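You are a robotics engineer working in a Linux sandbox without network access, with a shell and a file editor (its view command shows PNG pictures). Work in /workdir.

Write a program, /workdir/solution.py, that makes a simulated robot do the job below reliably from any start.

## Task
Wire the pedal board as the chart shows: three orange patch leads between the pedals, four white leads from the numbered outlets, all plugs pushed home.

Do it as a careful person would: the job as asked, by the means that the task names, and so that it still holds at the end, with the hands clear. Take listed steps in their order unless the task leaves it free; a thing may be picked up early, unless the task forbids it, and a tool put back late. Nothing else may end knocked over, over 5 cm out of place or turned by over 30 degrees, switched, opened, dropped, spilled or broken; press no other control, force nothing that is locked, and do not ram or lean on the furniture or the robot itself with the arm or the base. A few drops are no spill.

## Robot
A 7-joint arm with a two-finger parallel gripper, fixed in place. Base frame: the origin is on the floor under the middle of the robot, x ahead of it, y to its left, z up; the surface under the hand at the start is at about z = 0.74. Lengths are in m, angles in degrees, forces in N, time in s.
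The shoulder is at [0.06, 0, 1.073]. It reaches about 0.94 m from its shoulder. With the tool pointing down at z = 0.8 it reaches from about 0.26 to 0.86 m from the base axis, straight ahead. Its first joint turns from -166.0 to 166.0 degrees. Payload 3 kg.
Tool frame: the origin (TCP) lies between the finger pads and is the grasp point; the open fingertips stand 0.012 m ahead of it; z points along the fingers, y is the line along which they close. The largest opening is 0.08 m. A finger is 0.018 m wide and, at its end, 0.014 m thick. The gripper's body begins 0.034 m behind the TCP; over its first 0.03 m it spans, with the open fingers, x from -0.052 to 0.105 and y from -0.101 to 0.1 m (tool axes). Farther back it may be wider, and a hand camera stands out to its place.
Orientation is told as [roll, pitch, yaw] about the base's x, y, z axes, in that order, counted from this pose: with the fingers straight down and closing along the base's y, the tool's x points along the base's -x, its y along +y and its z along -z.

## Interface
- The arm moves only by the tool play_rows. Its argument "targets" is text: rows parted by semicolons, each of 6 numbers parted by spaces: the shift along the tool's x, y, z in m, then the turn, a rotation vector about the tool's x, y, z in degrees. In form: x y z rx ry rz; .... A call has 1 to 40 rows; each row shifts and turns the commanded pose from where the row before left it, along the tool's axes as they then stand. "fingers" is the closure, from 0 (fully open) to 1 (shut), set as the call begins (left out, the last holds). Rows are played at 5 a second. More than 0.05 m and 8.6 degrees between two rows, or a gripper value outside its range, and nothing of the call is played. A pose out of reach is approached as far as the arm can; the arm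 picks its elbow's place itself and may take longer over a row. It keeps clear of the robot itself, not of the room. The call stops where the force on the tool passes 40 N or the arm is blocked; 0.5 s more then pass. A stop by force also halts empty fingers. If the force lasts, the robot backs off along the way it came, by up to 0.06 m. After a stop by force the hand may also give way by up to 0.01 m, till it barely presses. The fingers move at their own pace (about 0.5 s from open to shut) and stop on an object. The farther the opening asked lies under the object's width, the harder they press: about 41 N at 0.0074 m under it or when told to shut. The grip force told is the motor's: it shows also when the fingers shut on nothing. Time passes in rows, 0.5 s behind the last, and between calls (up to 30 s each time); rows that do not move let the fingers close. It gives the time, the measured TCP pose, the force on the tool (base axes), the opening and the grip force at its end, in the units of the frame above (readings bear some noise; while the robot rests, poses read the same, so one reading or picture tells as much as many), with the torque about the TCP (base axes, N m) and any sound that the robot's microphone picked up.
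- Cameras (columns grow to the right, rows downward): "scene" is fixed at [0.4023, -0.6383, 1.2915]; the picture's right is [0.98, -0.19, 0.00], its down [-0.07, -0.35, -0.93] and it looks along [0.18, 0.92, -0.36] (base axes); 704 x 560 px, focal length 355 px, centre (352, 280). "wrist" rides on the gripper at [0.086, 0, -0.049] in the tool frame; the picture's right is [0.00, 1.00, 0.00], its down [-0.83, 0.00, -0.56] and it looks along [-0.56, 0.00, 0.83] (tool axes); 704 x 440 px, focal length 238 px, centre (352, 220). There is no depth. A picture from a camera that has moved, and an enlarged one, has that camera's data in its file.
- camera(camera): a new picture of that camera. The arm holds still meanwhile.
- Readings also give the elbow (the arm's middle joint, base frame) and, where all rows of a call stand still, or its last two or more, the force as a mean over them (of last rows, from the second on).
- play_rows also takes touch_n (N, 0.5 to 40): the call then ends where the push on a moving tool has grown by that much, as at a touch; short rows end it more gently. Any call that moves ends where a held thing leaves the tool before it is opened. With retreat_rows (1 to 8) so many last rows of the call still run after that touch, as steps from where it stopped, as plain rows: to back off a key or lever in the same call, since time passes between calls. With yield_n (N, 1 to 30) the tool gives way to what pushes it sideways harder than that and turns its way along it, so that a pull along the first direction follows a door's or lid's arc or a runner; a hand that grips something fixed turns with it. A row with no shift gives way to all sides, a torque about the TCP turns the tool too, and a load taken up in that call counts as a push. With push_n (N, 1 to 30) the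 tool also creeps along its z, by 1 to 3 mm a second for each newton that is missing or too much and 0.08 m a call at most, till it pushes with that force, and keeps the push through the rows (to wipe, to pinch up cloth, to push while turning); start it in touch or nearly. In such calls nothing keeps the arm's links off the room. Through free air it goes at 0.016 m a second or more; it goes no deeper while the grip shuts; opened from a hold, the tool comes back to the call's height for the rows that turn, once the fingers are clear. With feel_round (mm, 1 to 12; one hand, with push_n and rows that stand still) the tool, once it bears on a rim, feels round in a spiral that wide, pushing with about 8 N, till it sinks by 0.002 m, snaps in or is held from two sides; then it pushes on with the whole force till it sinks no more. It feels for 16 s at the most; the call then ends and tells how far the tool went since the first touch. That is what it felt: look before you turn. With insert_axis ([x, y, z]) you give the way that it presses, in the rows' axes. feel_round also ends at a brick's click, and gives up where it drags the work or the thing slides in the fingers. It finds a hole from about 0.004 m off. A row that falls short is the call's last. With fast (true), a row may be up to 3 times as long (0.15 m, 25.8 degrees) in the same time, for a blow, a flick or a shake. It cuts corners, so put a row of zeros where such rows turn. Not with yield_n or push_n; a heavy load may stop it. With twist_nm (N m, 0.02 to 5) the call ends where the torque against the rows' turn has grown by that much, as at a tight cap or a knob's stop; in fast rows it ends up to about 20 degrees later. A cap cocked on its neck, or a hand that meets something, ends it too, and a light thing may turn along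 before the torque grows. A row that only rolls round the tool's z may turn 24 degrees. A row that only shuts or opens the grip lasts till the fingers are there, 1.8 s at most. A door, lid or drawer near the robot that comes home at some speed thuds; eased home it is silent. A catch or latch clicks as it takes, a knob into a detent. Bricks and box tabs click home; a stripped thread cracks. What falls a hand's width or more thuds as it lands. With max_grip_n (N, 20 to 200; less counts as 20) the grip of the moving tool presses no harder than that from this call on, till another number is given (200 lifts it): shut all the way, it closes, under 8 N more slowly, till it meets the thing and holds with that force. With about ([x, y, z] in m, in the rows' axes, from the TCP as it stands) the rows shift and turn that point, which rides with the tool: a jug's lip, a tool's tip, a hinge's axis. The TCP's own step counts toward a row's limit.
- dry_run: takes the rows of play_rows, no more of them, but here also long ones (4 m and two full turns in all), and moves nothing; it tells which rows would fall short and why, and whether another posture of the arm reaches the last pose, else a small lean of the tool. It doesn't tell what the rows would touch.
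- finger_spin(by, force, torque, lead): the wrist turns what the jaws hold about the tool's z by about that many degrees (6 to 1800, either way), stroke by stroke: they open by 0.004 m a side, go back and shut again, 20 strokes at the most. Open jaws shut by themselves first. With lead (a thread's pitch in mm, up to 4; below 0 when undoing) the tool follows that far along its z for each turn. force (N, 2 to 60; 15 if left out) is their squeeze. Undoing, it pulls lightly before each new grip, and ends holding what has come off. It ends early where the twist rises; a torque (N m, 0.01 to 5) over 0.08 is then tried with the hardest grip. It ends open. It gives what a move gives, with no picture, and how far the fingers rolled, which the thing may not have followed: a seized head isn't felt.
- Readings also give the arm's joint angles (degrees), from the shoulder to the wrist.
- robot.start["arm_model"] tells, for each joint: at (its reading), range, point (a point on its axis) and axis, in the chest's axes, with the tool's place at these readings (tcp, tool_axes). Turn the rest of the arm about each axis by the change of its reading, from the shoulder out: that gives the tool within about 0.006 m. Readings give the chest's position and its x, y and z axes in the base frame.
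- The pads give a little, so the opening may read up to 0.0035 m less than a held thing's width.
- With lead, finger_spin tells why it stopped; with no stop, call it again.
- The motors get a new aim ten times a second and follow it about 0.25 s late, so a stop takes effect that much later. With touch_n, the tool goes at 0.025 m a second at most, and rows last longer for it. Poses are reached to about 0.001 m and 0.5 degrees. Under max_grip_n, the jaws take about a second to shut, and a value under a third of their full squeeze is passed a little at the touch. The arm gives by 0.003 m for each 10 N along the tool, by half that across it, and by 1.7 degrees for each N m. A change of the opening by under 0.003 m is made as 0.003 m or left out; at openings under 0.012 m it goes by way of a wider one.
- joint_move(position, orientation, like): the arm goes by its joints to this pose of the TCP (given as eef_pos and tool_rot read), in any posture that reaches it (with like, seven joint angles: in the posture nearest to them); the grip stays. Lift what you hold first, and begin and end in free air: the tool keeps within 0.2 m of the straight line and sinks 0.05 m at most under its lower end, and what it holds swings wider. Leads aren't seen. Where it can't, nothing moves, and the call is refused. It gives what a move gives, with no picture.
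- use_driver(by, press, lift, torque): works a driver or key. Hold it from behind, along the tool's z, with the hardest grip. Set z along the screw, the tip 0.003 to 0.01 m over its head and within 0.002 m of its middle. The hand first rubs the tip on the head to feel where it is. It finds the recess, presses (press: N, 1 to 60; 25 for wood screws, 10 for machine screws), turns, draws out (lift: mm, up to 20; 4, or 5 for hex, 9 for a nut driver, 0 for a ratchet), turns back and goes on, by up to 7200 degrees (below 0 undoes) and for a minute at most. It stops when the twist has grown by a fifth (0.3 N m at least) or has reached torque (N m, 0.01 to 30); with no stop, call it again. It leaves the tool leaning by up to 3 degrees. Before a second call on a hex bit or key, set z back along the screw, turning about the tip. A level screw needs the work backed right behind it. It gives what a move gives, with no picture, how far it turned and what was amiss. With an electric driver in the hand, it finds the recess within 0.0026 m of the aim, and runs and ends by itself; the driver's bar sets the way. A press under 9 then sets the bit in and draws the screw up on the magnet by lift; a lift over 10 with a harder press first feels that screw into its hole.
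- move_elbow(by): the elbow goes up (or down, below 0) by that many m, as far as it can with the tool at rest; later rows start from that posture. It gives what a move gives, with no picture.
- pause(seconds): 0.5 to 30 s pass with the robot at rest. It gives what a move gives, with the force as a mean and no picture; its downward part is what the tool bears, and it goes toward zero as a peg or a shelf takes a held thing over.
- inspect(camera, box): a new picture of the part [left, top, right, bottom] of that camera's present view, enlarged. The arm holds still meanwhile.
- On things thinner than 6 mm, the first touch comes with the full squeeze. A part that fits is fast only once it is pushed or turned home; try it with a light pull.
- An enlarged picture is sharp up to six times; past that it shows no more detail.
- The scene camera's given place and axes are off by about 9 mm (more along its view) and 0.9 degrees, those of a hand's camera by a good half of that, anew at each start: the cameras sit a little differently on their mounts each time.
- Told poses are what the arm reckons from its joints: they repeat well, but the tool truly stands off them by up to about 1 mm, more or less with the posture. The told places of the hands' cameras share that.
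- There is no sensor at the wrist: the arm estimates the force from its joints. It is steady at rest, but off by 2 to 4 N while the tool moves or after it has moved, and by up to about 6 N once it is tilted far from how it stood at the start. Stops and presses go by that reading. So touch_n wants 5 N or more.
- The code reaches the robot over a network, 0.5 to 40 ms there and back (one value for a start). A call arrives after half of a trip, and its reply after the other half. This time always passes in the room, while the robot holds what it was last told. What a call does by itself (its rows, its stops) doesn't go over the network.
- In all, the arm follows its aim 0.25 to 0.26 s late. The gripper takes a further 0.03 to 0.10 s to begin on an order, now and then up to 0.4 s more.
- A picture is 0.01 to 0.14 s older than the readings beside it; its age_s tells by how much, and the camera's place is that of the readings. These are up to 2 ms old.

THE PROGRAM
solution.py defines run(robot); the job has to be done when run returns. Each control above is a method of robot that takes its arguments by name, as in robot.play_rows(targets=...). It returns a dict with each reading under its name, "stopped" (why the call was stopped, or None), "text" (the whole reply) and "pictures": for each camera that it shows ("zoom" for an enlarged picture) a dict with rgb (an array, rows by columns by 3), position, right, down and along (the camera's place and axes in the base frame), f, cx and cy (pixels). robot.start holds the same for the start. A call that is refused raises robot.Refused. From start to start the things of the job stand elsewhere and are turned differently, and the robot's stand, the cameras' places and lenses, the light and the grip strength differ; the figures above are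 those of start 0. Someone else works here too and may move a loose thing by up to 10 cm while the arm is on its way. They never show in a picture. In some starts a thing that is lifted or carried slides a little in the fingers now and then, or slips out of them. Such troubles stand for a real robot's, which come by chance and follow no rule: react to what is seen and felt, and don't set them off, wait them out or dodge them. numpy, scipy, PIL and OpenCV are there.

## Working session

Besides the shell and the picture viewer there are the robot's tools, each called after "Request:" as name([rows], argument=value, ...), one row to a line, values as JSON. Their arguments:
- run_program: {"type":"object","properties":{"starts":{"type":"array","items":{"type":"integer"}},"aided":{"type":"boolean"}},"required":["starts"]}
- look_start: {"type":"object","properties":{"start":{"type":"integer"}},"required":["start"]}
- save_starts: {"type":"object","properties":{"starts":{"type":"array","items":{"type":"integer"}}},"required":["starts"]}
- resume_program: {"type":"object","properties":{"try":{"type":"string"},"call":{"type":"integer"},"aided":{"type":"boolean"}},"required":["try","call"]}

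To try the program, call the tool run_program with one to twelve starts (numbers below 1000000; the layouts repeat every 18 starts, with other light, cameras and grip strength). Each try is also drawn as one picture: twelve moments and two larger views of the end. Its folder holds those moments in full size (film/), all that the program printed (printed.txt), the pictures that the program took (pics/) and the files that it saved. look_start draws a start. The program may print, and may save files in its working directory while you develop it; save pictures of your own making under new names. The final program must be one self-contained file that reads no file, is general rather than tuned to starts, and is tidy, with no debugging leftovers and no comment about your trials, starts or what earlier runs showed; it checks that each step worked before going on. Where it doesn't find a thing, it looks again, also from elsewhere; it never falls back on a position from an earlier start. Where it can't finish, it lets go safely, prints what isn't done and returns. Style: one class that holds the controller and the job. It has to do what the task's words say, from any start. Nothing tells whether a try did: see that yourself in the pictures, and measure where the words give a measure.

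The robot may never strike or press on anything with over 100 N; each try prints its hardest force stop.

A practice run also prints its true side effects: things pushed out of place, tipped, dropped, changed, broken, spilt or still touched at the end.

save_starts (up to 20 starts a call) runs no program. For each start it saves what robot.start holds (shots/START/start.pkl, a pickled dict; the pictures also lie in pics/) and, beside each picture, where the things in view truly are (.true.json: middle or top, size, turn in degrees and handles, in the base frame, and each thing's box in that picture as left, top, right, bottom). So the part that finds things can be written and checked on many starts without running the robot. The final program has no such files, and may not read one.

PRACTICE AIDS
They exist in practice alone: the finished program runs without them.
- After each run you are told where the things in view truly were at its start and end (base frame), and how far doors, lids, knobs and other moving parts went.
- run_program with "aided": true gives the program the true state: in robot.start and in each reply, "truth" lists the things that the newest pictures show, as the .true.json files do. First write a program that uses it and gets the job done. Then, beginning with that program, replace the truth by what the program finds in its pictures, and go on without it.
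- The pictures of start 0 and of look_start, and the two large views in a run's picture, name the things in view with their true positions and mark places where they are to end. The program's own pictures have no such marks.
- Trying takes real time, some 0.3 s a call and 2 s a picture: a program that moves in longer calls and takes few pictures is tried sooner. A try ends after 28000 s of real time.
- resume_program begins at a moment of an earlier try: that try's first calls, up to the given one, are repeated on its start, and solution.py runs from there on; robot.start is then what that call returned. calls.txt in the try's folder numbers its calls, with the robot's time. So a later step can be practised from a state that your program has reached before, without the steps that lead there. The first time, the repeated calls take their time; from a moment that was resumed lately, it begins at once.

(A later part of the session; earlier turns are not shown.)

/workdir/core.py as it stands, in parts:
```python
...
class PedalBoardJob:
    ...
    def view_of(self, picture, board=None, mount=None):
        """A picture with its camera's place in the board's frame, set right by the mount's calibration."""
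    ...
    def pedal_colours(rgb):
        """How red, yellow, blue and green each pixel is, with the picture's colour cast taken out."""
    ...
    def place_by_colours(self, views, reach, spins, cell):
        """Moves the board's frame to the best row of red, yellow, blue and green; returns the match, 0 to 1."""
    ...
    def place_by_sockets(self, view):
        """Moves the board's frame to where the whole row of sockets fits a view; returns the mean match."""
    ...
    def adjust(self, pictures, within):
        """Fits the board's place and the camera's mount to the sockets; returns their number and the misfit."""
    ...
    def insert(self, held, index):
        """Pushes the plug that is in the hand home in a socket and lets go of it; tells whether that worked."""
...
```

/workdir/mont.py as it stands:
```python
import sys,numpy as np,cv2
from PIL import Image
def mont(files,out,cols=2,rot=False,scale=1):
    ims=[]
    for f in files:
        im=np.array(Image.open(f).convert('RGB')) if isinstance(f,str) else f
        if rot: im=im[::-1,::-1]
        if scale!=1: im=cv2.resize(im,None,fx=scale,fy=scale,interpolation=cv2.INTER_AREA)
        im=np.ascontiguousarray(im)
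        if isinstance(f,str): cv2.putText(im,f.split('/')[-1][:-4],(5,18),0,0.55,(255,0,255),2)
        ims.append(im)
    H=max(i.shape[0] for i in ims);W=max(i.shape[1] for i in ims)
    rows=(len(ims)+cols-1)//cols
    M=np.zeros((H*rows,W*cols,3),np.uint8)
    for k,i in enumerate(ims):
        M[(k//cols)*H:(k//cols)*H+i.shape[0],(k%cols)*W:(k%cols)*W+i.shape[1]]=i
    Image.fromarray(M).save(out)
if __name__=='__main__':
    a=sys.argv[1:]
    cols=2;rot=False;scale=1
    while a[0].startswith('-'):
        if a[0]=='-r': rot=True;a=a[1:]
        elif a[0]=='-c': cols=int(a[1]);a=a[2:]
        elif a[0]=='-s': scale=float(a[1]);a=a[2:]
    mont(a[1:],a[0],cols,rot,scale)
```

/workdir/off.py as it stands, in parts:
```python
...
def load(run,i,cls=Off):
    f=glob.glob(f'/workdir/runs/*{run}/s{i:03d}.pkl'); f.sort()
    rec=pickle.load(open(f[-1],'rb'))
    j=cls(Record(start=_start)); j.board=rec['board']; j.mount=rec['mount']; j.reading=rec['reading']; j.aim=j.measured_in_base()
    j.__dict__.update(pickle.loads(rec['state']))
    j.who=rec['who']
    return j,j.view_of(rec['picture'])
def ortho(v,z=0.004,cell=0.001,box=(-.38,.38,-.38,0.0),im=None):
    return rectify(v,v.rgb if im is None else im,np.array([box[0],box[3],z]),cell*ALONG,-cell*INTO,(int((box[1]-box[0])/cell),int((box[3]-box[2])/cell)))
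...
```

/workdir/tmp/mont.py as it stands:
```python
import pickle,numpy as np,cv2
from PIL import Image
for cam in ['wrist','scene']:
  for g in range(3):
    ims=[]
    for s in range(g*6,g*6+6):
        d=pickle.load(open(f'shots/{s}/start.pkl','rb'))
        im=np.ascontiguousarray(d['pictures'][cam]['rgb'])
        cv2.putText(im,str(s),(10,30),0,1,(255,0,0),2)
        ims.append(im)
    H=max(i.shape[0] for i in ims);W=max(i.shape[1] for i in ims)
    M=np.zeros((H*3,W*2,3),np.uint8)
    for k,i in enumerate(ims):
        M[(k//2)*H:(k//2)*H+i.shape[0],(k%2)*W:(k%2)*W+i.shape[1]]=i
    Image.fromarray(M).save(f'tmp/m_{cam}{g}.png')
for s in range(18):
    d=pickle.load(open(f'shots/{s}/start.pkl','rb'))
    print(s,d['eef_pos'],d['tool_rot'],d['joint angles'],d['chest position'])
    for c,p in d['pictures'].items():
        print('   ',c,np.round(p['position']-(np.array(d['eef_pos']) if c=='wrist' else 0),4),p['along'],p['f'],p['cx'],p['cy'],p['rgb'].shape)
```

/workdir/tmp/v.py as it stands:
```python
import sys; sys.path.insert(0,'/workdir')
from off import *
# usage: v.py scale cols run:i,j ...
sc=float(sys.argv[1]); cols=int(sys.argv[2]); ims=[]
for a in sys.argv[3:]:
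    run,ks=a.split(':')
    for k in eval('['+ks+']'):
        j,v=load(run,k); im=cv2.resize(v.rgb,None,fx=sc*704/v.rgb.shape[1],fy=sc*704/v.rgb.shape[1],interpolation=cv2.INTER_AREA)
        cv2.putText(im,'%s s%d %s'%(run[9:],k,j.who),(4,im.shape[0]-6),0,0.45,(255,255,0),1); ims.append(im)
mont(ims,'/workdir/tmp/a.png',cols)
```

View /workdir/tmp/a.png

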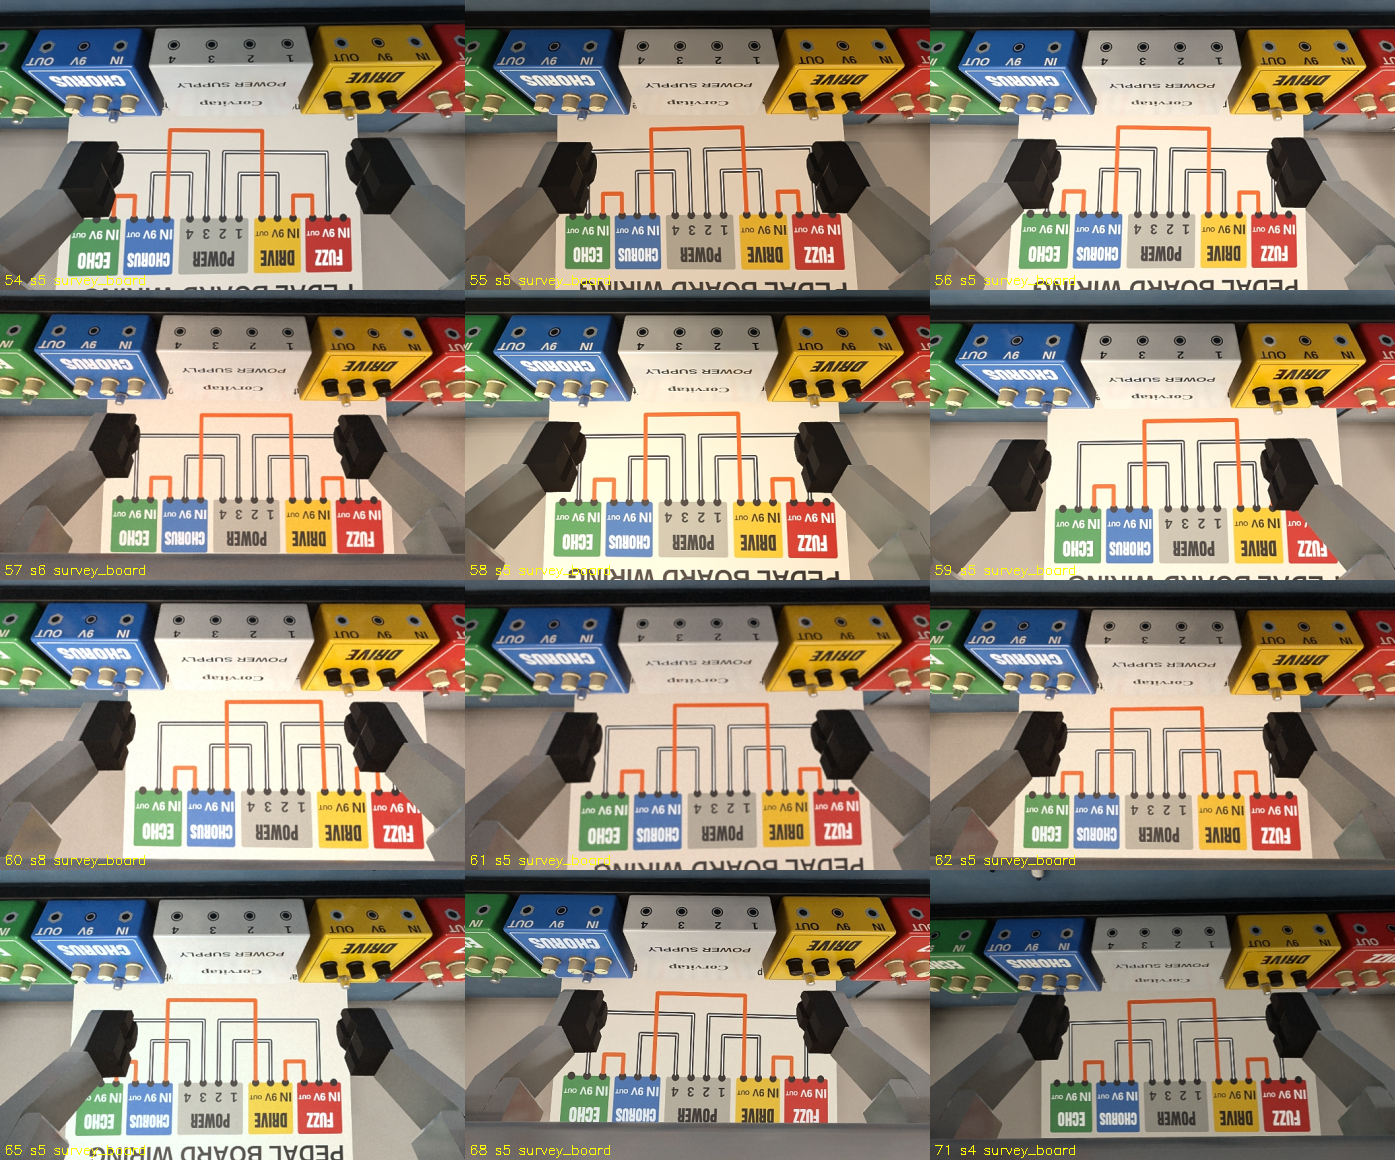

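```bash
cd /workdir && head -14 runs/010_start71/log.txt | cut -c1-200; echo; awk '/^OVER/{n++} n==2' runs/010_start56/log.txt | cut -c1-190; python3 tmp/v.py 0.66 3 010_start71:0,1,3 010_start56:14,17,18,19,20,21,22
```

```text
    [survey_board] t3 n9 at [  -0.1 -190.3  190.2] err [-0.1 -0.3  0.2] 0.4 F [-1. -1.  0.] gap 79.9 q4 142 r4
    shot 0 survey_board
    [survey_board] t5 n2 at [   0.2 -170.4  169.7] err [ 0.2 -0.4 -0.3] 0.1 F [0. 1. 0.] gap 79.9 q4 139 r2
    shot 1 survey_board
    [survey_board] t6 n3 at [  -0.2 -210.3  210. ] err [-0.2 -0.3 -0. ] 0.2 F [-0.  2. -1.] gap 79.9 q4 146 r3
    shot 2 survey_board
    [survey_board] t8 n3 at [   0.  -150.1  159.9] err [ 0.  -0.1 -0.1] 0.2 F [-0.  0. -1.] gap 79.9 q4 135 r3
    shot 3 survey_board
SURVEY False [542.03 519.56 740.   311.  ] [0. 0. 0.] [0. 0. 0.]
    [survey_board] t10 n3 at [   0.3 -100.6  170.2] err [ 0.3 -0.6  0.2] 0.3 F [-0. -1. -1.] gap 79.9 q4 128 r3
CHART s4
    shot 4 survey_board
    [look_over] t12 n6 at [  -0.2 -108.7  323.1] err [-0.2 -0.1  0.7] 0.3 F [-1. -0. -0.] gap 79.9 q4 84 r3
    shot 5 look_over

OVER s14 pa(141,-131,6.5|-12 m0.86)-pa(182,-139,6.5|-12 m0.86):7 pa(-50,-127,6.5|-2 m0.90)-pa(-8,-129,6.5|-2 m0.88):7 S2-pa(-142,-85,6.5|-23 m0.92):6 po(-123,-83,5.5|1 m0.95)-po(-82,-81,5.5|
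STEP take pa(-142,-85,6.5|-23 m0.92) -> 3 cost -24.1 s17 cpu 1.0
    [look_close] t58 n7 at [-141.7  -24.4  137.6] err [ 0.   0.  -0.5] 0.1 F [ 1. -0.  2.] gap 19.6 q4 63 r13
    shot 17 look_close
  close pa(-142,-85,6.5|-24 m0.92)
  plan cost 5.9 lean 0 skew 0 slide 22 open 19 back 51
    [take] t60 n5 at [-142.   -86.8   77.8] err [0.4 0.2 0.5] 0.3 F [ 1. -0.  1.] gap 19.6 q4 94 r5
    shot 18 take
  lying pa(-141,-86,6.3|-24,0 m0.58)
  plan cost 5.9 lean 0 skew 0 slide 22 open 19 back 51
    [take] t62 n2 at [-150.8 -108.    41.6] err [ 0.  -0.5 -0.7] 0.2 F [ 1. -1.  2.] gap 19.6 q4 97 r3
    [take] t64 n1 at [-150.3 -107.    12.3] err [0.5 0.5 0. ] 0.2 F [-0. -0.  2.] gap 19.6 q4 96 {'touch_n': 10} r6
    [take] t64 n1 at [-150.3 -107.    12.3] err [0.5 0.5 0. ] 0.2 F [-0. -0.  2.] gap 19.6 q4 96 r5
    [take] t66 n1 at [-141.5  -86.9   12.5] err [0.4 0.6 0.2] 0.2 F [ 0. -1.  3.] gap 19.6 q4 92 {'touch_n': 15} r10
    [take] t67 n1 at [-141.5  -87.    12.6] err [0.4 0.4 0.3] 0.2 F [ 0. -1.  3.] gap 11.0 q4 92 r5
    [draw_out] t68 n6 at [-162.2 -134.2   75.5] err [ 0.3 -0.1  0.5] 0.2 F [-0.  1.  1.] gap 11.0 q4 103 r11
  take held(-1.3,0.0,6.2 lean -0.1 m0.00) gap 11.0
    [line_up] t70 n4 at [-164.9 -107.9   74.8] err [ 0.1  0.1 -0.2] 0.3 F [ 2. -1.  2.] gap 11.0 q4 96 r10
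    shot 19 line_up
    [line_up] t71 n3 at [-164.9  -69.    49.4] err [0.1 0.2 0. ] 0.4 F [ 2. -0.  1.] gap 11.0 q4 85 r8
    shot 20 line_up
  lined ('held(-4.0,0.8,4.0 lean 13.2 m0.27)', [0.0, 0.0, 0.0])
    [push_in] t73 n3 at [-165.   -62.1   40.7] err [-0.8 -7.3 -5.5] 0.7 F [  2. -18.  -4.] gap 11.2 q4 93 r9
    [push_in] t74 n1 at [-165.3  -43.3   46. ] err [-1.6 -5.5 -4. ] 0.5 F [  0. -15.  -3.] gap 11.0 q4 88 {'touch_n': 12} r9
    [press] t75 n1 at [-163.8  -18.8   49.7] err [-0.1 -0.9 -0.3] 0.0 F [ 2. -1.  2.] gap 11.0 q4 82 {'touch_n': 38} r9
    [press] t76 n1 at [-163.7  -14.5   50.7] err [0.  0.3 0.7] 0.1 F [ 2. -2.  2.] gap 11.0 q4 81 {'touch_n': 38} r6
    [press] t77 n1 at [-163.8  -13.7   50.2] err [-0.2 -0.9  0.2] 0.1 F [ 3. -3.  2.] gap 11.0 q4 81 {'touch_n': 38} r5
    [press] t77 n1 at [-163.2  -14.3   49.9] err [ 0.5 -0.1 -0.1] 0.1 F [ 2. -0.  1.] gap 11.0 q4 81 r5
    [push_in] t78 n1 at [-163.4  -14.2   50. ] err [ 0.2  0.1 -0. ] 0.1 F [ 2. -0.  2.] gap 18.1 q4 81 r5
    [shove] t79 n1 at [-164.3  -48.1   47.7] err [ 0.7  0.5 -0.2] 0.1 F [1. 1. 2.] gap 18.1 q4 90 r3
  shove s21
    shot 21 before_shove
    [shove] t80 n1 at [-164.4  -48.6   47.6] err [ 0.6 -0.1 -0.3] 0.1 F [1. 1. 2.] gap 0.0 q4 90 r2
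    [press] t81 n1 at [-165.3  -41.8   47.3] err [-0.3 -0.3 -0.6] 0.1 F [ 2. -1.  1.] gap 0.0 q4 88 {'touch_n': 38} r4
    [press] t81 n1 at [-164.9  -38.8   47.6] err [ 0.1 -0.3 -0.3] 0.1 F [ 2. -2.  1.] gap 0.0 q4 87 {'touch_n': 38} r5
    [press] t82 n1 at [-164.7  -35.7   47.8] err [ 0.3 -0.2 -0.1] 0.0 F [ 1. -2.  1.] gap 0.0 q4 87 {'touch_n': 38} r5
    [press] t83 n1 at [-164.8  -32.7   47.6] err [ 0.2 -0.2 -0.3] 0.0 F [ 1. -2.  2.] gap 0.0 q4 86 {'touch_n': 38} r5
    [press] t84 n1 at [-164.5  -29.3   48. ] err [0.5 0.2 0.1] 0.1 F [ 1. -2.  2.] gap 0.0 q4 85 {'touch_n': 38} r5
    [press] t84 n1 at [-164.4  -29.6   47.7] err [ 0.6  0.3 -0.2] 0.1 F [ 1. -2.  2.] gap 0.0 q4 85 r6
  push stuck tip [-0.2 21.3  1.5]
    [let_go] t85 n1 at [-164.4  -29.6   47.7] err [ 0.6  0.3 -0.2] 0.0 F [ 1. -2.  2.] gap 19.0 q4 85 r7
    [let_go] t87 n4 at [-164.3  -29.8   99.8] err [ 0.7 -0.  -0.2] 0.1 F [ 1. -1.  0.] gap 19.0 q4 87 r8
    shot 22 let_go
RESULT 3 False t 87 real 381
    [look_over] t88 n7 at [   0.5 -109.   322.3] err [ 0.5 -0.4 -0. ] 0.3 F [-1.  1.  1.] gap 19.0 q4 82 r5
    shot 23 look_over
    shot 24 look_over
    shot 25 look_over
```

View /workdir/tmp/a.png

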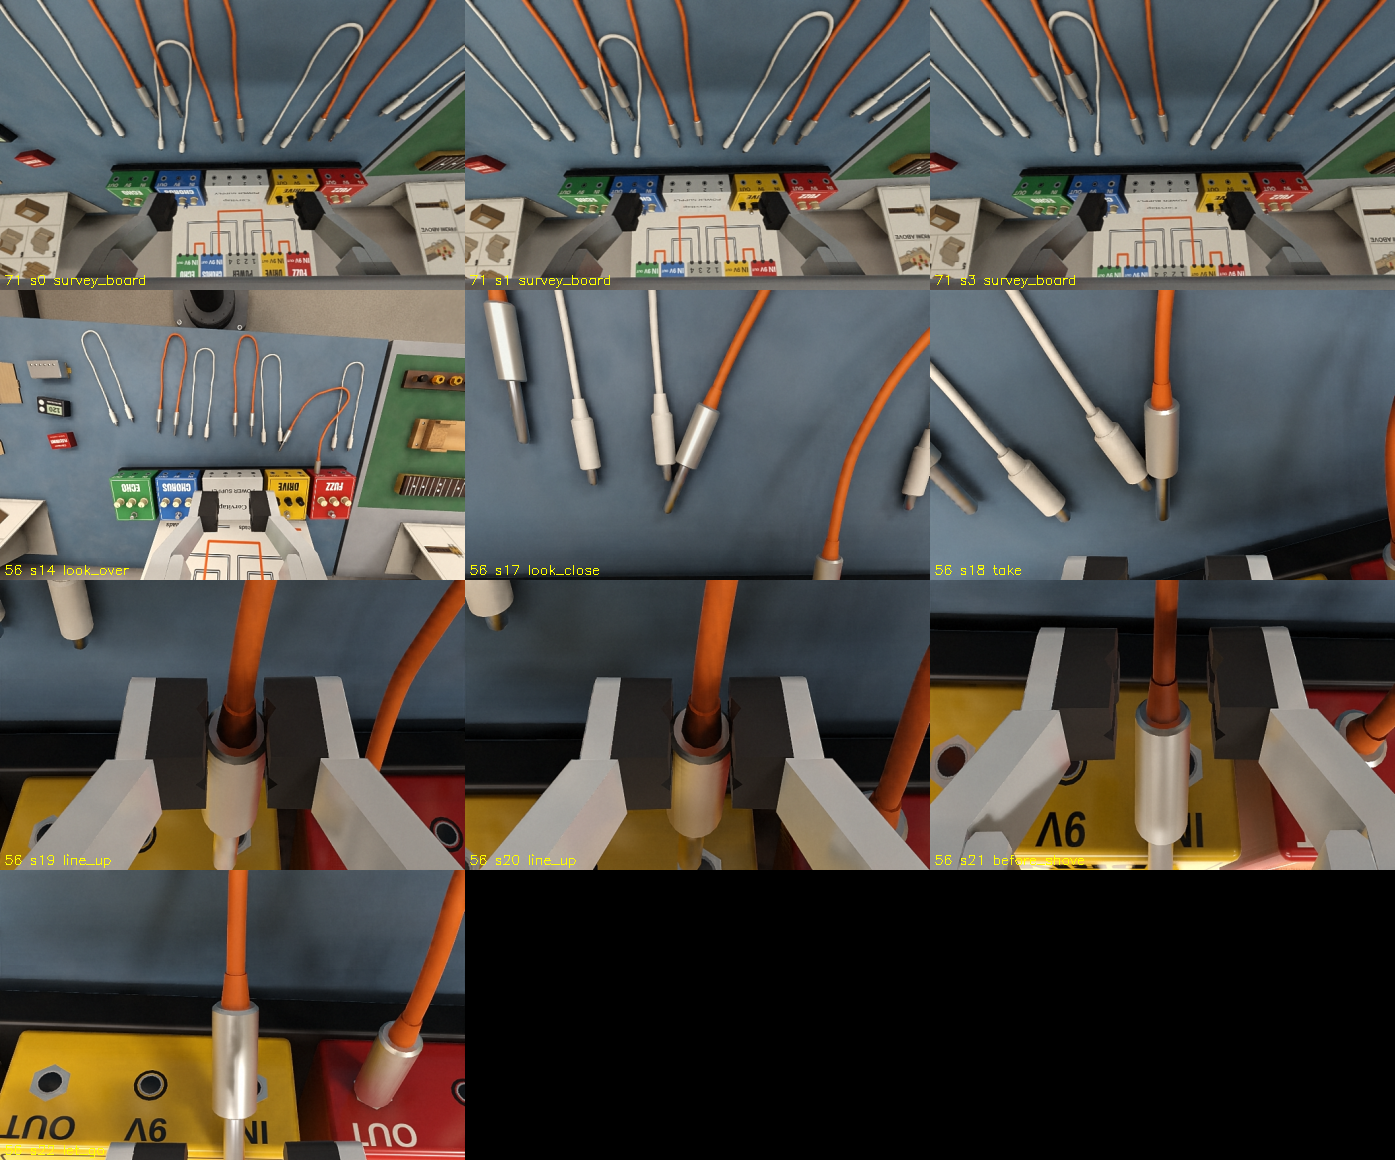

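```bash
cd /workdir && cat > tmp/land.py <<'EOF'
import re,sys,glob,numpy as np
P=re.compile(r'(p[ao]\((-?\d+),(-?\d+),[\d.]+\|(-?\d+) m([\d.]+)\)|S(\d+))-(p[ao]\((-?\d+),(-?\d+),[\d.]+\|(-?\d+) m([\d.]+)\)|S(\d+)):(\w+)')
SX=[-273,-240,-207,-165,-132,-99,-51,-17,17,51,99,132,165,207,240,273]
def leads(l):
    o=[]
    for m in P.finditer(l):
        g=m.groups(); o.append([('S',int(g[k+5])) if g[k+5] else (g[k][:2],int(g[k+1]),int(g[k+2]),int(g[k+3]),float(g[k+4])) for k in (0,6)])
    return o
rows=[]
for r in sys.argv[1:]:
  for d in sorted(glob.glob('runs/'+r)):
    prev=None;step=None;k=-1;ok=False
    for l in open(d+'/log.txt'):
        if l.startswith('OVER'):
            k+=1; L=leads(l)
            if step and ok:
                x,y,i=step
                a=[e for e in prev if any(p[0]!='S' and p[1]==x and p[2]==y for p in e)]
                b=[e for e in L if ('S',i) in e]
                if a and b and all(p[0]!='S' for p in a[0]):
                    f=[p for p in a[0] if p[1:3]==(x,y)][0]; o=[p for p in a[0] if p[1:3]!=(x,y)][0]; n=[p for p in b[0] if p[0]!='S'][0]
                    s=np.sign(o[1]-f[1]); rows.append((f[0],s*(SX[i]-f[1]),d[14:],k,i,s,f[2],s*f[3],s*(o[1]-f[1]),o[2]-f[2],s*(n[1]-o[1]),n[2]-o[2],-s*n[3],n[4],n[1],n[2]))
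            prev=L;step=None;ok=False
        m=re.match(r'STEP take p.\((-?\d+),(-?\d+).* -> (\d+)',l)
        if m: step=tuple(map(int,m.groups()))
        if l.startswith('RESULT'): ok='True' in l
print('kind closing run # sock side y0 h0 width dy | out fwd veer match x y')
for r in sorted(rows): print('%s %4d %s #%-2d S%-2d %2d  %4d %3d %3d %3d | %4d %4d %4d m%.2f (%d,%d)'%r)
EOF
python3 tmp/land.py '010_*'
cat > tmp/t71.py <<'EOF'
import sys; sys.path.insert(0,'/workdir')
from off import *
for run,ks in (('010_start71',(0,1,2,3)),('010_start57',(0,1)),('010_start60',(0,1,2,3)),('010_start54',(0,))):
  for k in ks:
    j,v=load(run,k); b0=j.board.copy()
    c=j.place_by_colours([j.view_of(v.picture)],0.5,np.arange(-15,15.1,1),0.004); b1=j.board.copy()
    s=j.place_by_sockets(j.view_of(v.picture)); b2=j.board.copy()
    print(run,k,'col %.2f'%c,(b1-b0)*[1e3,1e3,1e3,1],'sock %.2f'%s,(b2-b1)*[1e3,1e3,1e3,1],j.adjust([v.picture],0.003))
EOF
python3 tmp/t71.py
```

```text
kind closing run # sock side y0 h0 width dy | out fwd veer match x y
pa -105 62 #11 S5   1  -137 -11  42  -4 |   -5    4   61 m0.84 (43,-137)
pa  -97 57 #10 S10 -1  -113 -27  33 -15 |   -1    2   54 m0.86 (-30,-126)
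pa  -94 59 #3  S13 -1  -190   9  41   7 |   -1   16   77 m0.84 (73,-167)
pa  -74 68 #9  S10 -1   -72   4  34 -10 |    0   -4   35 m0.91 (-9,-86)
pa  -73 55 #10 S10 -1   -96 -12  38  -6 |   -1    1   39 m0.85 (-11,-101)
pa  -57 58 #8  S10 -1   -81  -8  42  -6 |    9   18   37 m0.87 (-9,-69)
pa  -52 54 #5  S5   1   -88 -10  41  -7 |    3    2   37 m0.92 (-3,-93)
pa  -47 58 #3  S2   1  -123   8  41   6 |   11   11   48 m0.90 (-108,-106)
pa  -46 55 #3  S2   1  -121  11  41   8 |    1    3   38 m0.86 (-119,-110)
pa  -44 60 #6  S5   1  -114  -3  38  -6 |   22   15   45 m0.89 (5,-105)
pa  -44 61 #1  S13 -1   -78  -2  42  -2 |    3    1   31 m0.87 (118,-79)
pa  -44 61 #10 S5   1  -127  60 163 115 |  299  -47   15 m0.40 (407,-59)
pa  -40 62 #3  S2   1  -160 -11  36  -8 |   35   20   64 m0.85 (-96,-148)
pa  -38 65 #9  S5   1   -93 -14  40 -10 |   21   10   43 m0.91 (0,-93)
pa  -36 54 #1  S13 -1   -94 -10  41  -8 |   19   11   43 m0.92 (111,-91)
pa  -33 65 #5  S13 -1   -73  -4  42  -4 |   19   27   24 m0.80 (113,-50)
pa  -31 68 #5  S2   1  -111   5  39   4 |   18   31   33 m0.91 (-119,-76)
pa  -30 61 #7  S3  -1  -161   3  42   1 |   27   22   69 m0.83 (-264,-138)
pa  -25 60 #1  S3  -1  -113   5  40   5 |   32   24   41 m0.84 (-262,-84)
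pa  -24 57 #3  S13 -1  -142  -5  42  -4 |   26   22   57 m0.84 (115,-124)
pa  -18 68 #1  S13 -1  -117  -2  42  -2 |   33   29   45 m0.90 (114,-90)
pa  -17 62 #1  S12  1   -81   7  42   6 |   18   17   24 m0.80 (242,-58)
pa  -11 57 #1  S2   1   -75  -2  42  -2 |   23   18   23 m0.87 (-131,-59)
pa   -3 59 #1  S3  -1  -117   4  42   4 |   44   44   34 m0.81 (-254,-69)
pa   -1 55 #1  S12  1  -103  10  41   7 |   35   36   24 m0.80 (242,-60)
pa   -1 56 #1  S2   1  -139  16  40  12 |   24   42   23 m0.92 (-142,-85)
pa   -1 58 #1  S12  1   -91  -5  42  -3 |   35   35   26 m0.79 (243,-59)
pa    8 65 #1  S2   1  -144   4  40   4 |   43   36   38 m0.00 (-132,-104)
pa   13 54 #9  S2   1   -99  -7  39  -1 |   43   48   21 m0.87 (-138,-52)
po  -86 59 #7  S9   1   -74  24  37  25 |    1    2  -26 m0.66 (175,-47)
po  -71 61 #5  S6  -1   -47   6  42   5 |    0    0   10 m0.99 (-164,-42)
po  -66 61 #3  S11 -1   -89  25  39  18 |    1   12   20 m0.98 (26,-59)
po  -63 60 #4  S11 -1  -120   2  42   1 |    1    4   30 m0.98 (26,-115)
po  -59 62 #5  S4   1   -69  18  40  13 |    2   12   13 m0.98 (-31,-44)
po  -55 58 #5  S4   1  -148   6  42   4 |   19   17   52 m0.93 (-16,-127)
po  -53 57 #5  S11 -1   -74   7  22   6 |    2   25  -19 m1.00 (55,-43)
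po  -48 54 #7  S6  -1  -117   2  33  10 |   17   16   34 m0.99 (-149,-91)
po  -39 57 #9  S1  -1  -105 -14  41  -8 |   20   12   42 m0.79 (-340,-101)
po  -37 60 #3  S1  -1  -134 -24  38 -17 |   31   11   57 m0.85 (-346,-140)
po  -30 55 #9  S14  1   -72  12  39  11 |    2    2   -1 m0.90 (311,-59)
po  -30 62 #7  S14  1   -82  -7  33   0 |   16   16   22 m0.86 (319,-66)
po  -28 57 #7  S6  -1   -82  -2  24   8 |   19   24   12 m1.00 (-122,-50)
po  -17 62 #9  S11 -1   -66  18  39  18 |   10   17  -12 m0.92 (66,-31)
po  -15 58 #7  S14  1  -159  36  35  24 |   34   60   29 m0.85 (324,-75)
po  -12 68 #3  S11 -1  -131  17  48  14 |   21   23   21 m0.96 (51,-94)
po   -8 57 #12 S14  1  -122   1  42   2 |   40   35   35 m0.89 (330,-85)
po   -6 55 #13 S1  -1  -142   0  43   1 | -354   57 -132 m0.52 (65,-84)
po   -4 59 #5  S4   1   -71   1  42   1 |    4    1   -3 m0.99 (-82,-69)
po   -1 68 #7  S6  -1   -68   4  41   3 |    4    0   -6 m0.97 (-97,-65)
po    0 55 #7  S11 -1  -106  -2  42  -3 |   38   35   27 m0.96 (52,-74)
po    4 58 #10 S11 -1  -111  46  34   2 |   11   -6  -67 m0.92 (91,-115)
po    5 54 #3  S9   1  -101  -5  41  -4 |   34   39   22 m1.00 (121,-66)
po    6 55 #5  S6  -1   -95  -5  41  -3 |   34   31   22 m0.98 (-120,-67)
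po    6 65 #7  S9   1   -70 -17  41 -12 |   23   21   19 m0.99 (109,-61)
po   14 61 #11 S14 -1   -73  -2  42  -3 |   22   25    8 m0.95 (190,-51)
po   17 54 #11 S1   1  -160  -2  41 -13 |   72   74   43 m0.86 (-144,-99)
po   20 68 #13 S1   1  -140  19  40  -3 |   44   78   19 m0.55 (-176,-65)
po   21 62 #13 S1   1  -153  11  43   7 |  288   64  128 m0.61 (70,-82)
po   33 54 #13 S14 -1   -84 -17  39 -15 |   36   52    4 m0.99 (198,-47)
po   33 68 #11 S14 -1   -89  -1  42  -3 |   31   46    3 m0.99 (200,-46)
po   34 61 #19 S1   1   -70  -3  52 -11 |   14   44   -3 m0.97 (-208,-37)
po   50 65 #12 S1   1   -85   3  43   0 |   27   35   -8 m0.00 (-220,-50)
010_start71 0 col 0.71 [-13.97   3.56   0.    -1.  ] sock 0.36 [0. 0. 0. 0.] (0, inf)
010_start71 1 col 0.71 [0. 0. 0. 0.] sock 0.41 [0. 0. 0. 0.] (0, inf)
010_start71 2 col 0.71 [0. 0. 0. 0.] sock 0.36 [0. 0. 0. 0.] (0, inf)
010_start71 3 col 0.69 [0. 0. 0. 0.] sock 0.40 [0. 0. 0. 0.] (0, inf)
010_start57 0 col 0.71 [-13.38  14.86   0.    -1.  ] sock 0.40 [0. 0. 0. 0.] (0, inf)
010_start57 1 col 0.63 [ 0.39  5.64  0.   -2.  ] sock 0.46 [28.98 11.89 -4.    3.4 ] (9, np.float64(0.03089113080917205))
010_start60 0 col 0.61 [-7.73 14.57  0.   -1.  ] sock 0.43 [0. 0. 0. 0.] (0, inf)
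010_start60 1 col 0.59 [-5.64  0.39  0.    0.  ] sock 0.40 [0. 0. 0. 0.] (0, inf)
010_start60 2 col 0.69 [ 5.64 -0.39  0.    1.  ] sock 0.41 [0. 0. 0. 0.] (0, inf)
010_start60 3 col 0.57 [-2.68  2.97  0.   -1.  ] sock 0.46 [31.17  9.87  0.    3.  ] (9, np.float64(0.03291755602711947))
010_start54 0 col 0.69 [-48.25 -32.61   0.    -2.  ] sock 0.74 [14.87 13.52  4.    1.4 ] (15, np.float64(0.021842053418650344))
```

```bash
cd /workdir && awk '/^OVER/{n++} n==9' runs/010_start61/log.txt | cut -c1-150 | sed -n '14,50p'; for r in runs/010_*; do echo -n "${r: -2}: "; grep lined $r/log.txt | head -14 | sed 's/.*\[\(.*\)\]).*/\1/; s/, 0.0, /,/; s/, -0.0, /,/' | tr '\n' ' ' | cut -c1-170; echo; done
```

```text
    [draw_out] t275 n4 at [ -16.8 -147.5   75. ] err [ 0.1 -0.5 -0. ] 0.1 F [ 2. -0. -1.] gap 11.5 q4 120 r12
  take held(-1.7,0.0,6.7 lean -1.0 m0.00) gap 11.5
    [line_up] t276 n5 at [  99.  -108.    75.5] err [ 0.  -0.   0.5] 0.3 F [ 1. -0. -1.] gap 11.5 q4 109 r16
    shot 75 line_up
    [line_up] t278 n3 at [ 98.5 -69.   49.9] err [-0.5  0.5 -0.1] 0.3 F [ 1. -0. -1.] gap 11.5 q4 99 r8
    shot 76 line_up
  lined ('held(-1.5,0.3,6.5 lean -0.5 m0.76)', [0.0, 0.0, 0.0])
    [push_in] t280 n3 at [ 99.  -51.   49.9] err [-0.3  0.5  0.1] 0.3 F [ 1. -1.  0.] gap 11.5 q4 94 r13
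    [push_in] t281 n1 at [ 99.3 -35.3  49.9] err [-0.2 -0.8  0.2] 0.2 F [ 0. -5. -0.] gap 11.5 q4 90 {'touch_n': 12} r12
    [press] t282 n1 at [ 99.4 -20.5  47.8] err [-0.1 -6.  -1.9] 0.8 F [  1. -17.   2.] gap 11.5 q4 84 {'touch_n': 38} r15
    [press] t283 n1 at [ 99.4 -17.4  47.6] err [-0.  -5.9 -2.1] 0.7 F [  1. -19.   2.] gap 11.5 q4 83 {'touch_n': 38} r7
    [press] t284 n1 at [ 99.4 -15.2  47.1] err [-0.1 -5.7 -2.6] 0.7 F [  1. -18.   2.] gap 11.5 q4 82 {'touch_n': 38} r6
    [press] t284 n1 at [ 99.2 -15.3  48. ] err [-0.3  0.4 -1.7] 0.3 F [ 2.  1. -5.] gap 11.5 q4 83 r7
    [push_in] t286 n1 at [ 99.2 -15.2  48.2] err [-0.3  0.5 -1.5] 0.3 F [1. 0. 0.] gap 18.4 q4 83 r9
    [shove] t286 n1 at [ 99.  -46.6  50. ] err [ 0.  -0.7 -0.3] 0.3 F [ 1. -1. -0.] gap 18.4 q4 93 r3
  shove s77
    shot 77 before_shove
    [shove] t287 n1 at [ 98.9 -45.7  50.2] err [-0.1  0.2 -0.1] 0.3 F [ 1. -0.  0.] gap 11.5 q4 93 r7
    [press] t288 n1 at [ 99.2 -43.9  48.8] err [ 0.2 -5.  -1.5] 0.6 F [  1. -16.   2.] gap 11.5 q4 92 {'touch_n': 38} r7
    [press] t289 n1 at [ 99.2 -41.7  48.1] err [ 0.2 -5.8 -2.2] 0.7 F [  1. -17.   1.] gap 11.5 q4 91 {'touch_n': 38} r7
    [press] t290 n1 at [ 99.1 -38.5  47.8] err [ 0.1 -5.6 -2.5] 0.6 F [  1. -17.   2.] gap 11.5 q4 90 {'touch_n': 38} r8
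    [press] t290 n1 at [ 99.3 -35.9  47.7] err [ 0.3 -6.  -2.6] 0.7 F [  2. -18.   0.] gap 11.5 q4 89 {'touch_n': 38} r8
    [press] t291 n1 at [ 99.4 -32.5  47.7] err [ 0.4 -5.6 -2.6] 0.7 F [  1. -17.   0.] gap 11.3 q4 88 {'touch_n': 38} r9
    [press] t292 n1 at [ 99.1 -32.6  48.8] err [ 0.1  0.4 -1.5] 0.2 F [2. 5. 0.] gap 11.3 q4 89 r8
  push stuck tip [-0.1 14.9 -1. ]
    [let_go] t294 n1 at [ 99.1 -32.6  48.7] err [ 0.1  0.4 -1.6] 0.1 F [0. 0. 0.] gap 19.3 q4 89 r9
    [let_go] t295 n4 at [ 98.3 -33.  100.6] err [-0.7  0.   0.6] 0.1 F [ 1.  1. -0.] gap 19.3 q4 90 r4
    shot 78 let_go
RESULT 10 False t 295 real 1695
    [look_over] t297 n7 at [  -0.4 -108.8  322.7] err [-0.4 -0.2  0.3] 0.2 F [0. 1. 0.] gap 19.3 q4 77 r7
    shot 79 look_over
    shot 80 look_over
    shot 81 look_over
54: 0.0,0.0 0.0,0.0 0.1,-0.0 0.1,-0.1 0.0,0.0 0.0,0.0 0.1,-0.3 -0.1,-0.3 0.0,0.0 0.1,-0.2 -0.2,-0.1 -0.1,0.0 0.3,-0.3 0.0,0.0 

55: 0.0,0.0 -0.1,-0.0 0.0,0.0 0.0,0.0 0.1,-0.0 0.1,0.1 0.2,-0.2 0.2,0.0 0.1,0.0 0.0,0.0 0.0,0.0 0.0,0.2 0.1,0.2 

56: 0.0,0.0 0.0,0.0 0.0,0.0 0.0,0.0 

57: 0.3,0.8 -0.4,0.2 -0.5,0.7 -0.6,0.1 -1.5,0.4 -0.8,0.7 -0.9,1.2 -1.2,1.0 -0.3,1.7 -0.2,1.7 -0.8,1.9 -0.7,-0.3 -0.7,0.7 -0.7,0.9 

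58: 0.0,0.0 0.1,0.2 -0.8,0.5 -0.7,0.6 -0.0,0.0 -0.5,0.0 0.0,0.3 0.0,0.0 0.1,0.0 0.0,0.2 0.0,0.0 0.0,0.0 0.0,0.0 0.0,0.0 

59: 0.0,0.0 0.1,0.2 0.0,0.0 0.0,0.0 0.2,-0.1 -0.0,-0.2 0.0,0.1 

60: 0.0,0.0 0.0,0.0 0.1,0.0 0.0,0.2 0.1,-0.3 0.0,0.0 0.0,0.0 0.1,0.1 -0.3,0.3 0.0,0.0 0.0,0.0 

61: 0.0,0.0 0.2,0.2 -0.1,0.3 -0.2,0.2 0.1,0.3 0.0,0.1 0.0,0.0 0.8,0.5 0.0,0.0 0.0,0.0 0.1,-0.1 0.0,0.0 0.0,0.0 0.1,0.2 

62: 0.0,0.0 0.1,0.4 0.0,0.0 0.0,0.0 0.8,-0.1 0.2,0.2 0.2,0.4 0.2,0.3 0.2,0.0 0.1,0.4 0.0,0.0 0.0,0.0 0.1,-0.1 

65: 0.3,0.7 0.0,0.0 0.0,0.0 0.0,0.0 -0.4,0.0 -0.3,0.0 0.0,0.0   lined None 0.0,0.0 -0.1,0.6   lined None 

68: 0.0,0.0 0.1,0.6 -0.1,-0.0 -0.1,-0.2 -0.2,0.3 -0.2,-0.1 -0.1,0.0 -0.3,0.2 0.0,0.0 0.0,0.0 -0.1,-0.3 -0.0,0.2 -0.4,0.0 -0.1,-0.2 

71: 0.0,0.0 0.0,0.0 0.0,0.0 0.0,0.0 0.0,0.0 0.0,0.0 0.0,0.0 0.0,0.0 0.0,0.0 0.0,0.0 0.0,0.0 0.0,0.0 0.0,0.0 0.0,0.0 
```

```bash
cd /workdir && grep -n "line_up$" runs/010_start54/log.txt | head -8 | awk '{print $3}' | tr '\n' ' '; grep OVER runs/010_start55/log.txt | sed -n 14p | cut -c1-100; python3 tmp/v.py 0.66 3 010_start61:75,76,77,78 010_start54:11,19,27 010_start55:110,111
```

```text
11 12 19 20 27 28 35 36 OVER s110 S1-po(65,-84,5.5|-132 m0.52):3055
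```

View /workdir/tmp/a.png

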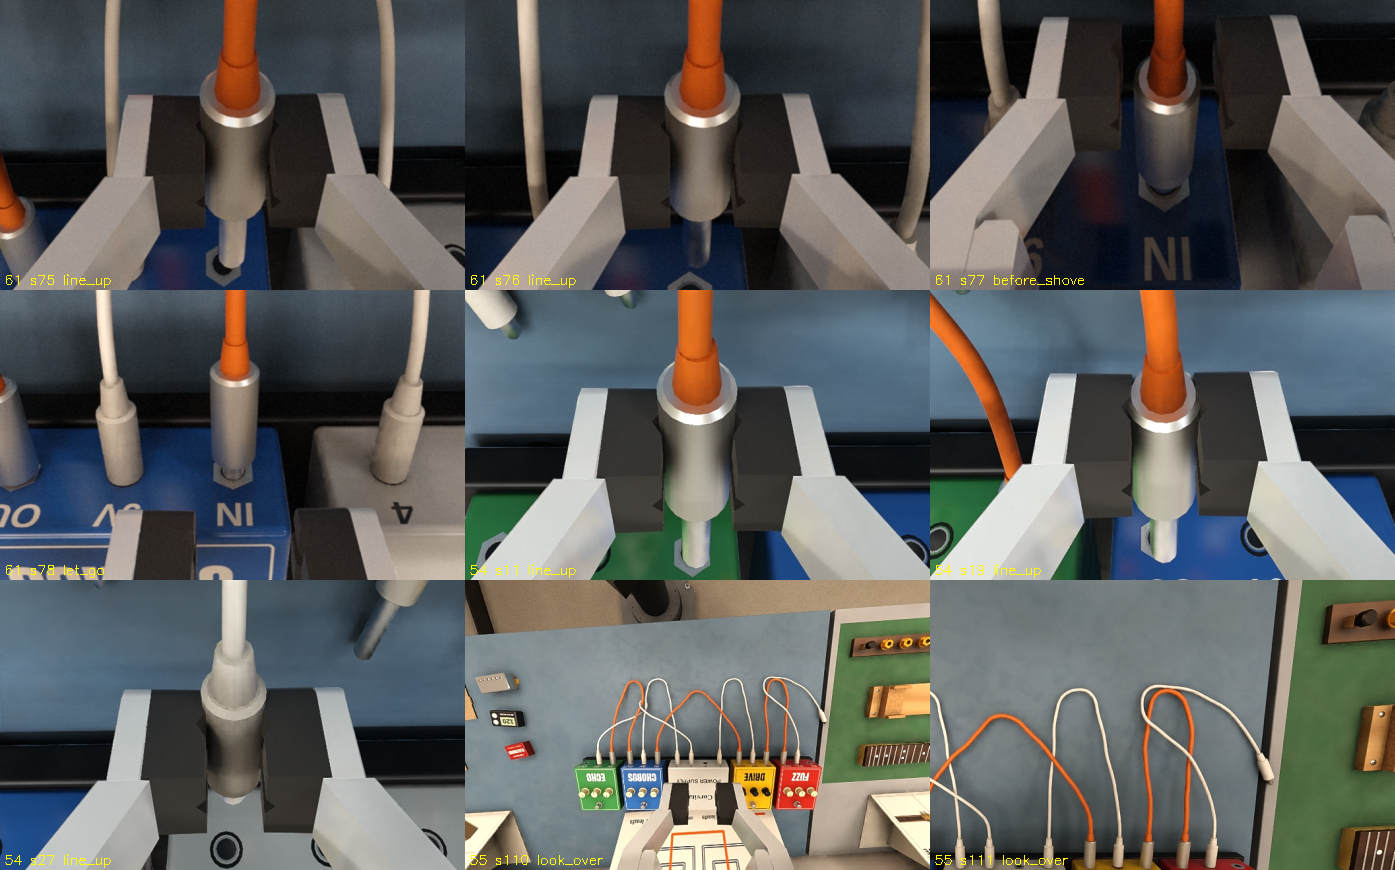

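```bash
cd /workdir && cp -r src tmp/src_v2 && cat > tmp/t1.py <<'EOF'
import sys; sys.path.insert(0,'/workdir')
from off import *
ims=[]
for run,k in (('010_start55',110),('010_start57',15),('010_start56',23)):
    j,v=load(run,k); im=ortho(v,z=PEDAL_TOP,cell=0.001,box=(-.35,.35,-.06,0.16))
    c=ortho(v,z=PEDAL_TOP,cell=0.001,box=(-.35,.35,-.06,0.16),im=j.pedal_colours(v.rgb))
    c=(np.clip(c@np.array([[255,0,0],[255,255,0],[0,80,255],[0,255,0]]),0,255)).astype(np.uint8)
    for I in (im,c):
        for x in PEDAL_X: cv2.rectangle(I,(int(350+x*1e3-49),160),(int(350+x*1e3+49),160-115),(255,255,255),1)
    ims+=[im,c]
mont(ims,'/workdir/tmp/a.png',2)
EOF
python3 tmp/t1.py
```

```text
(no output)
```

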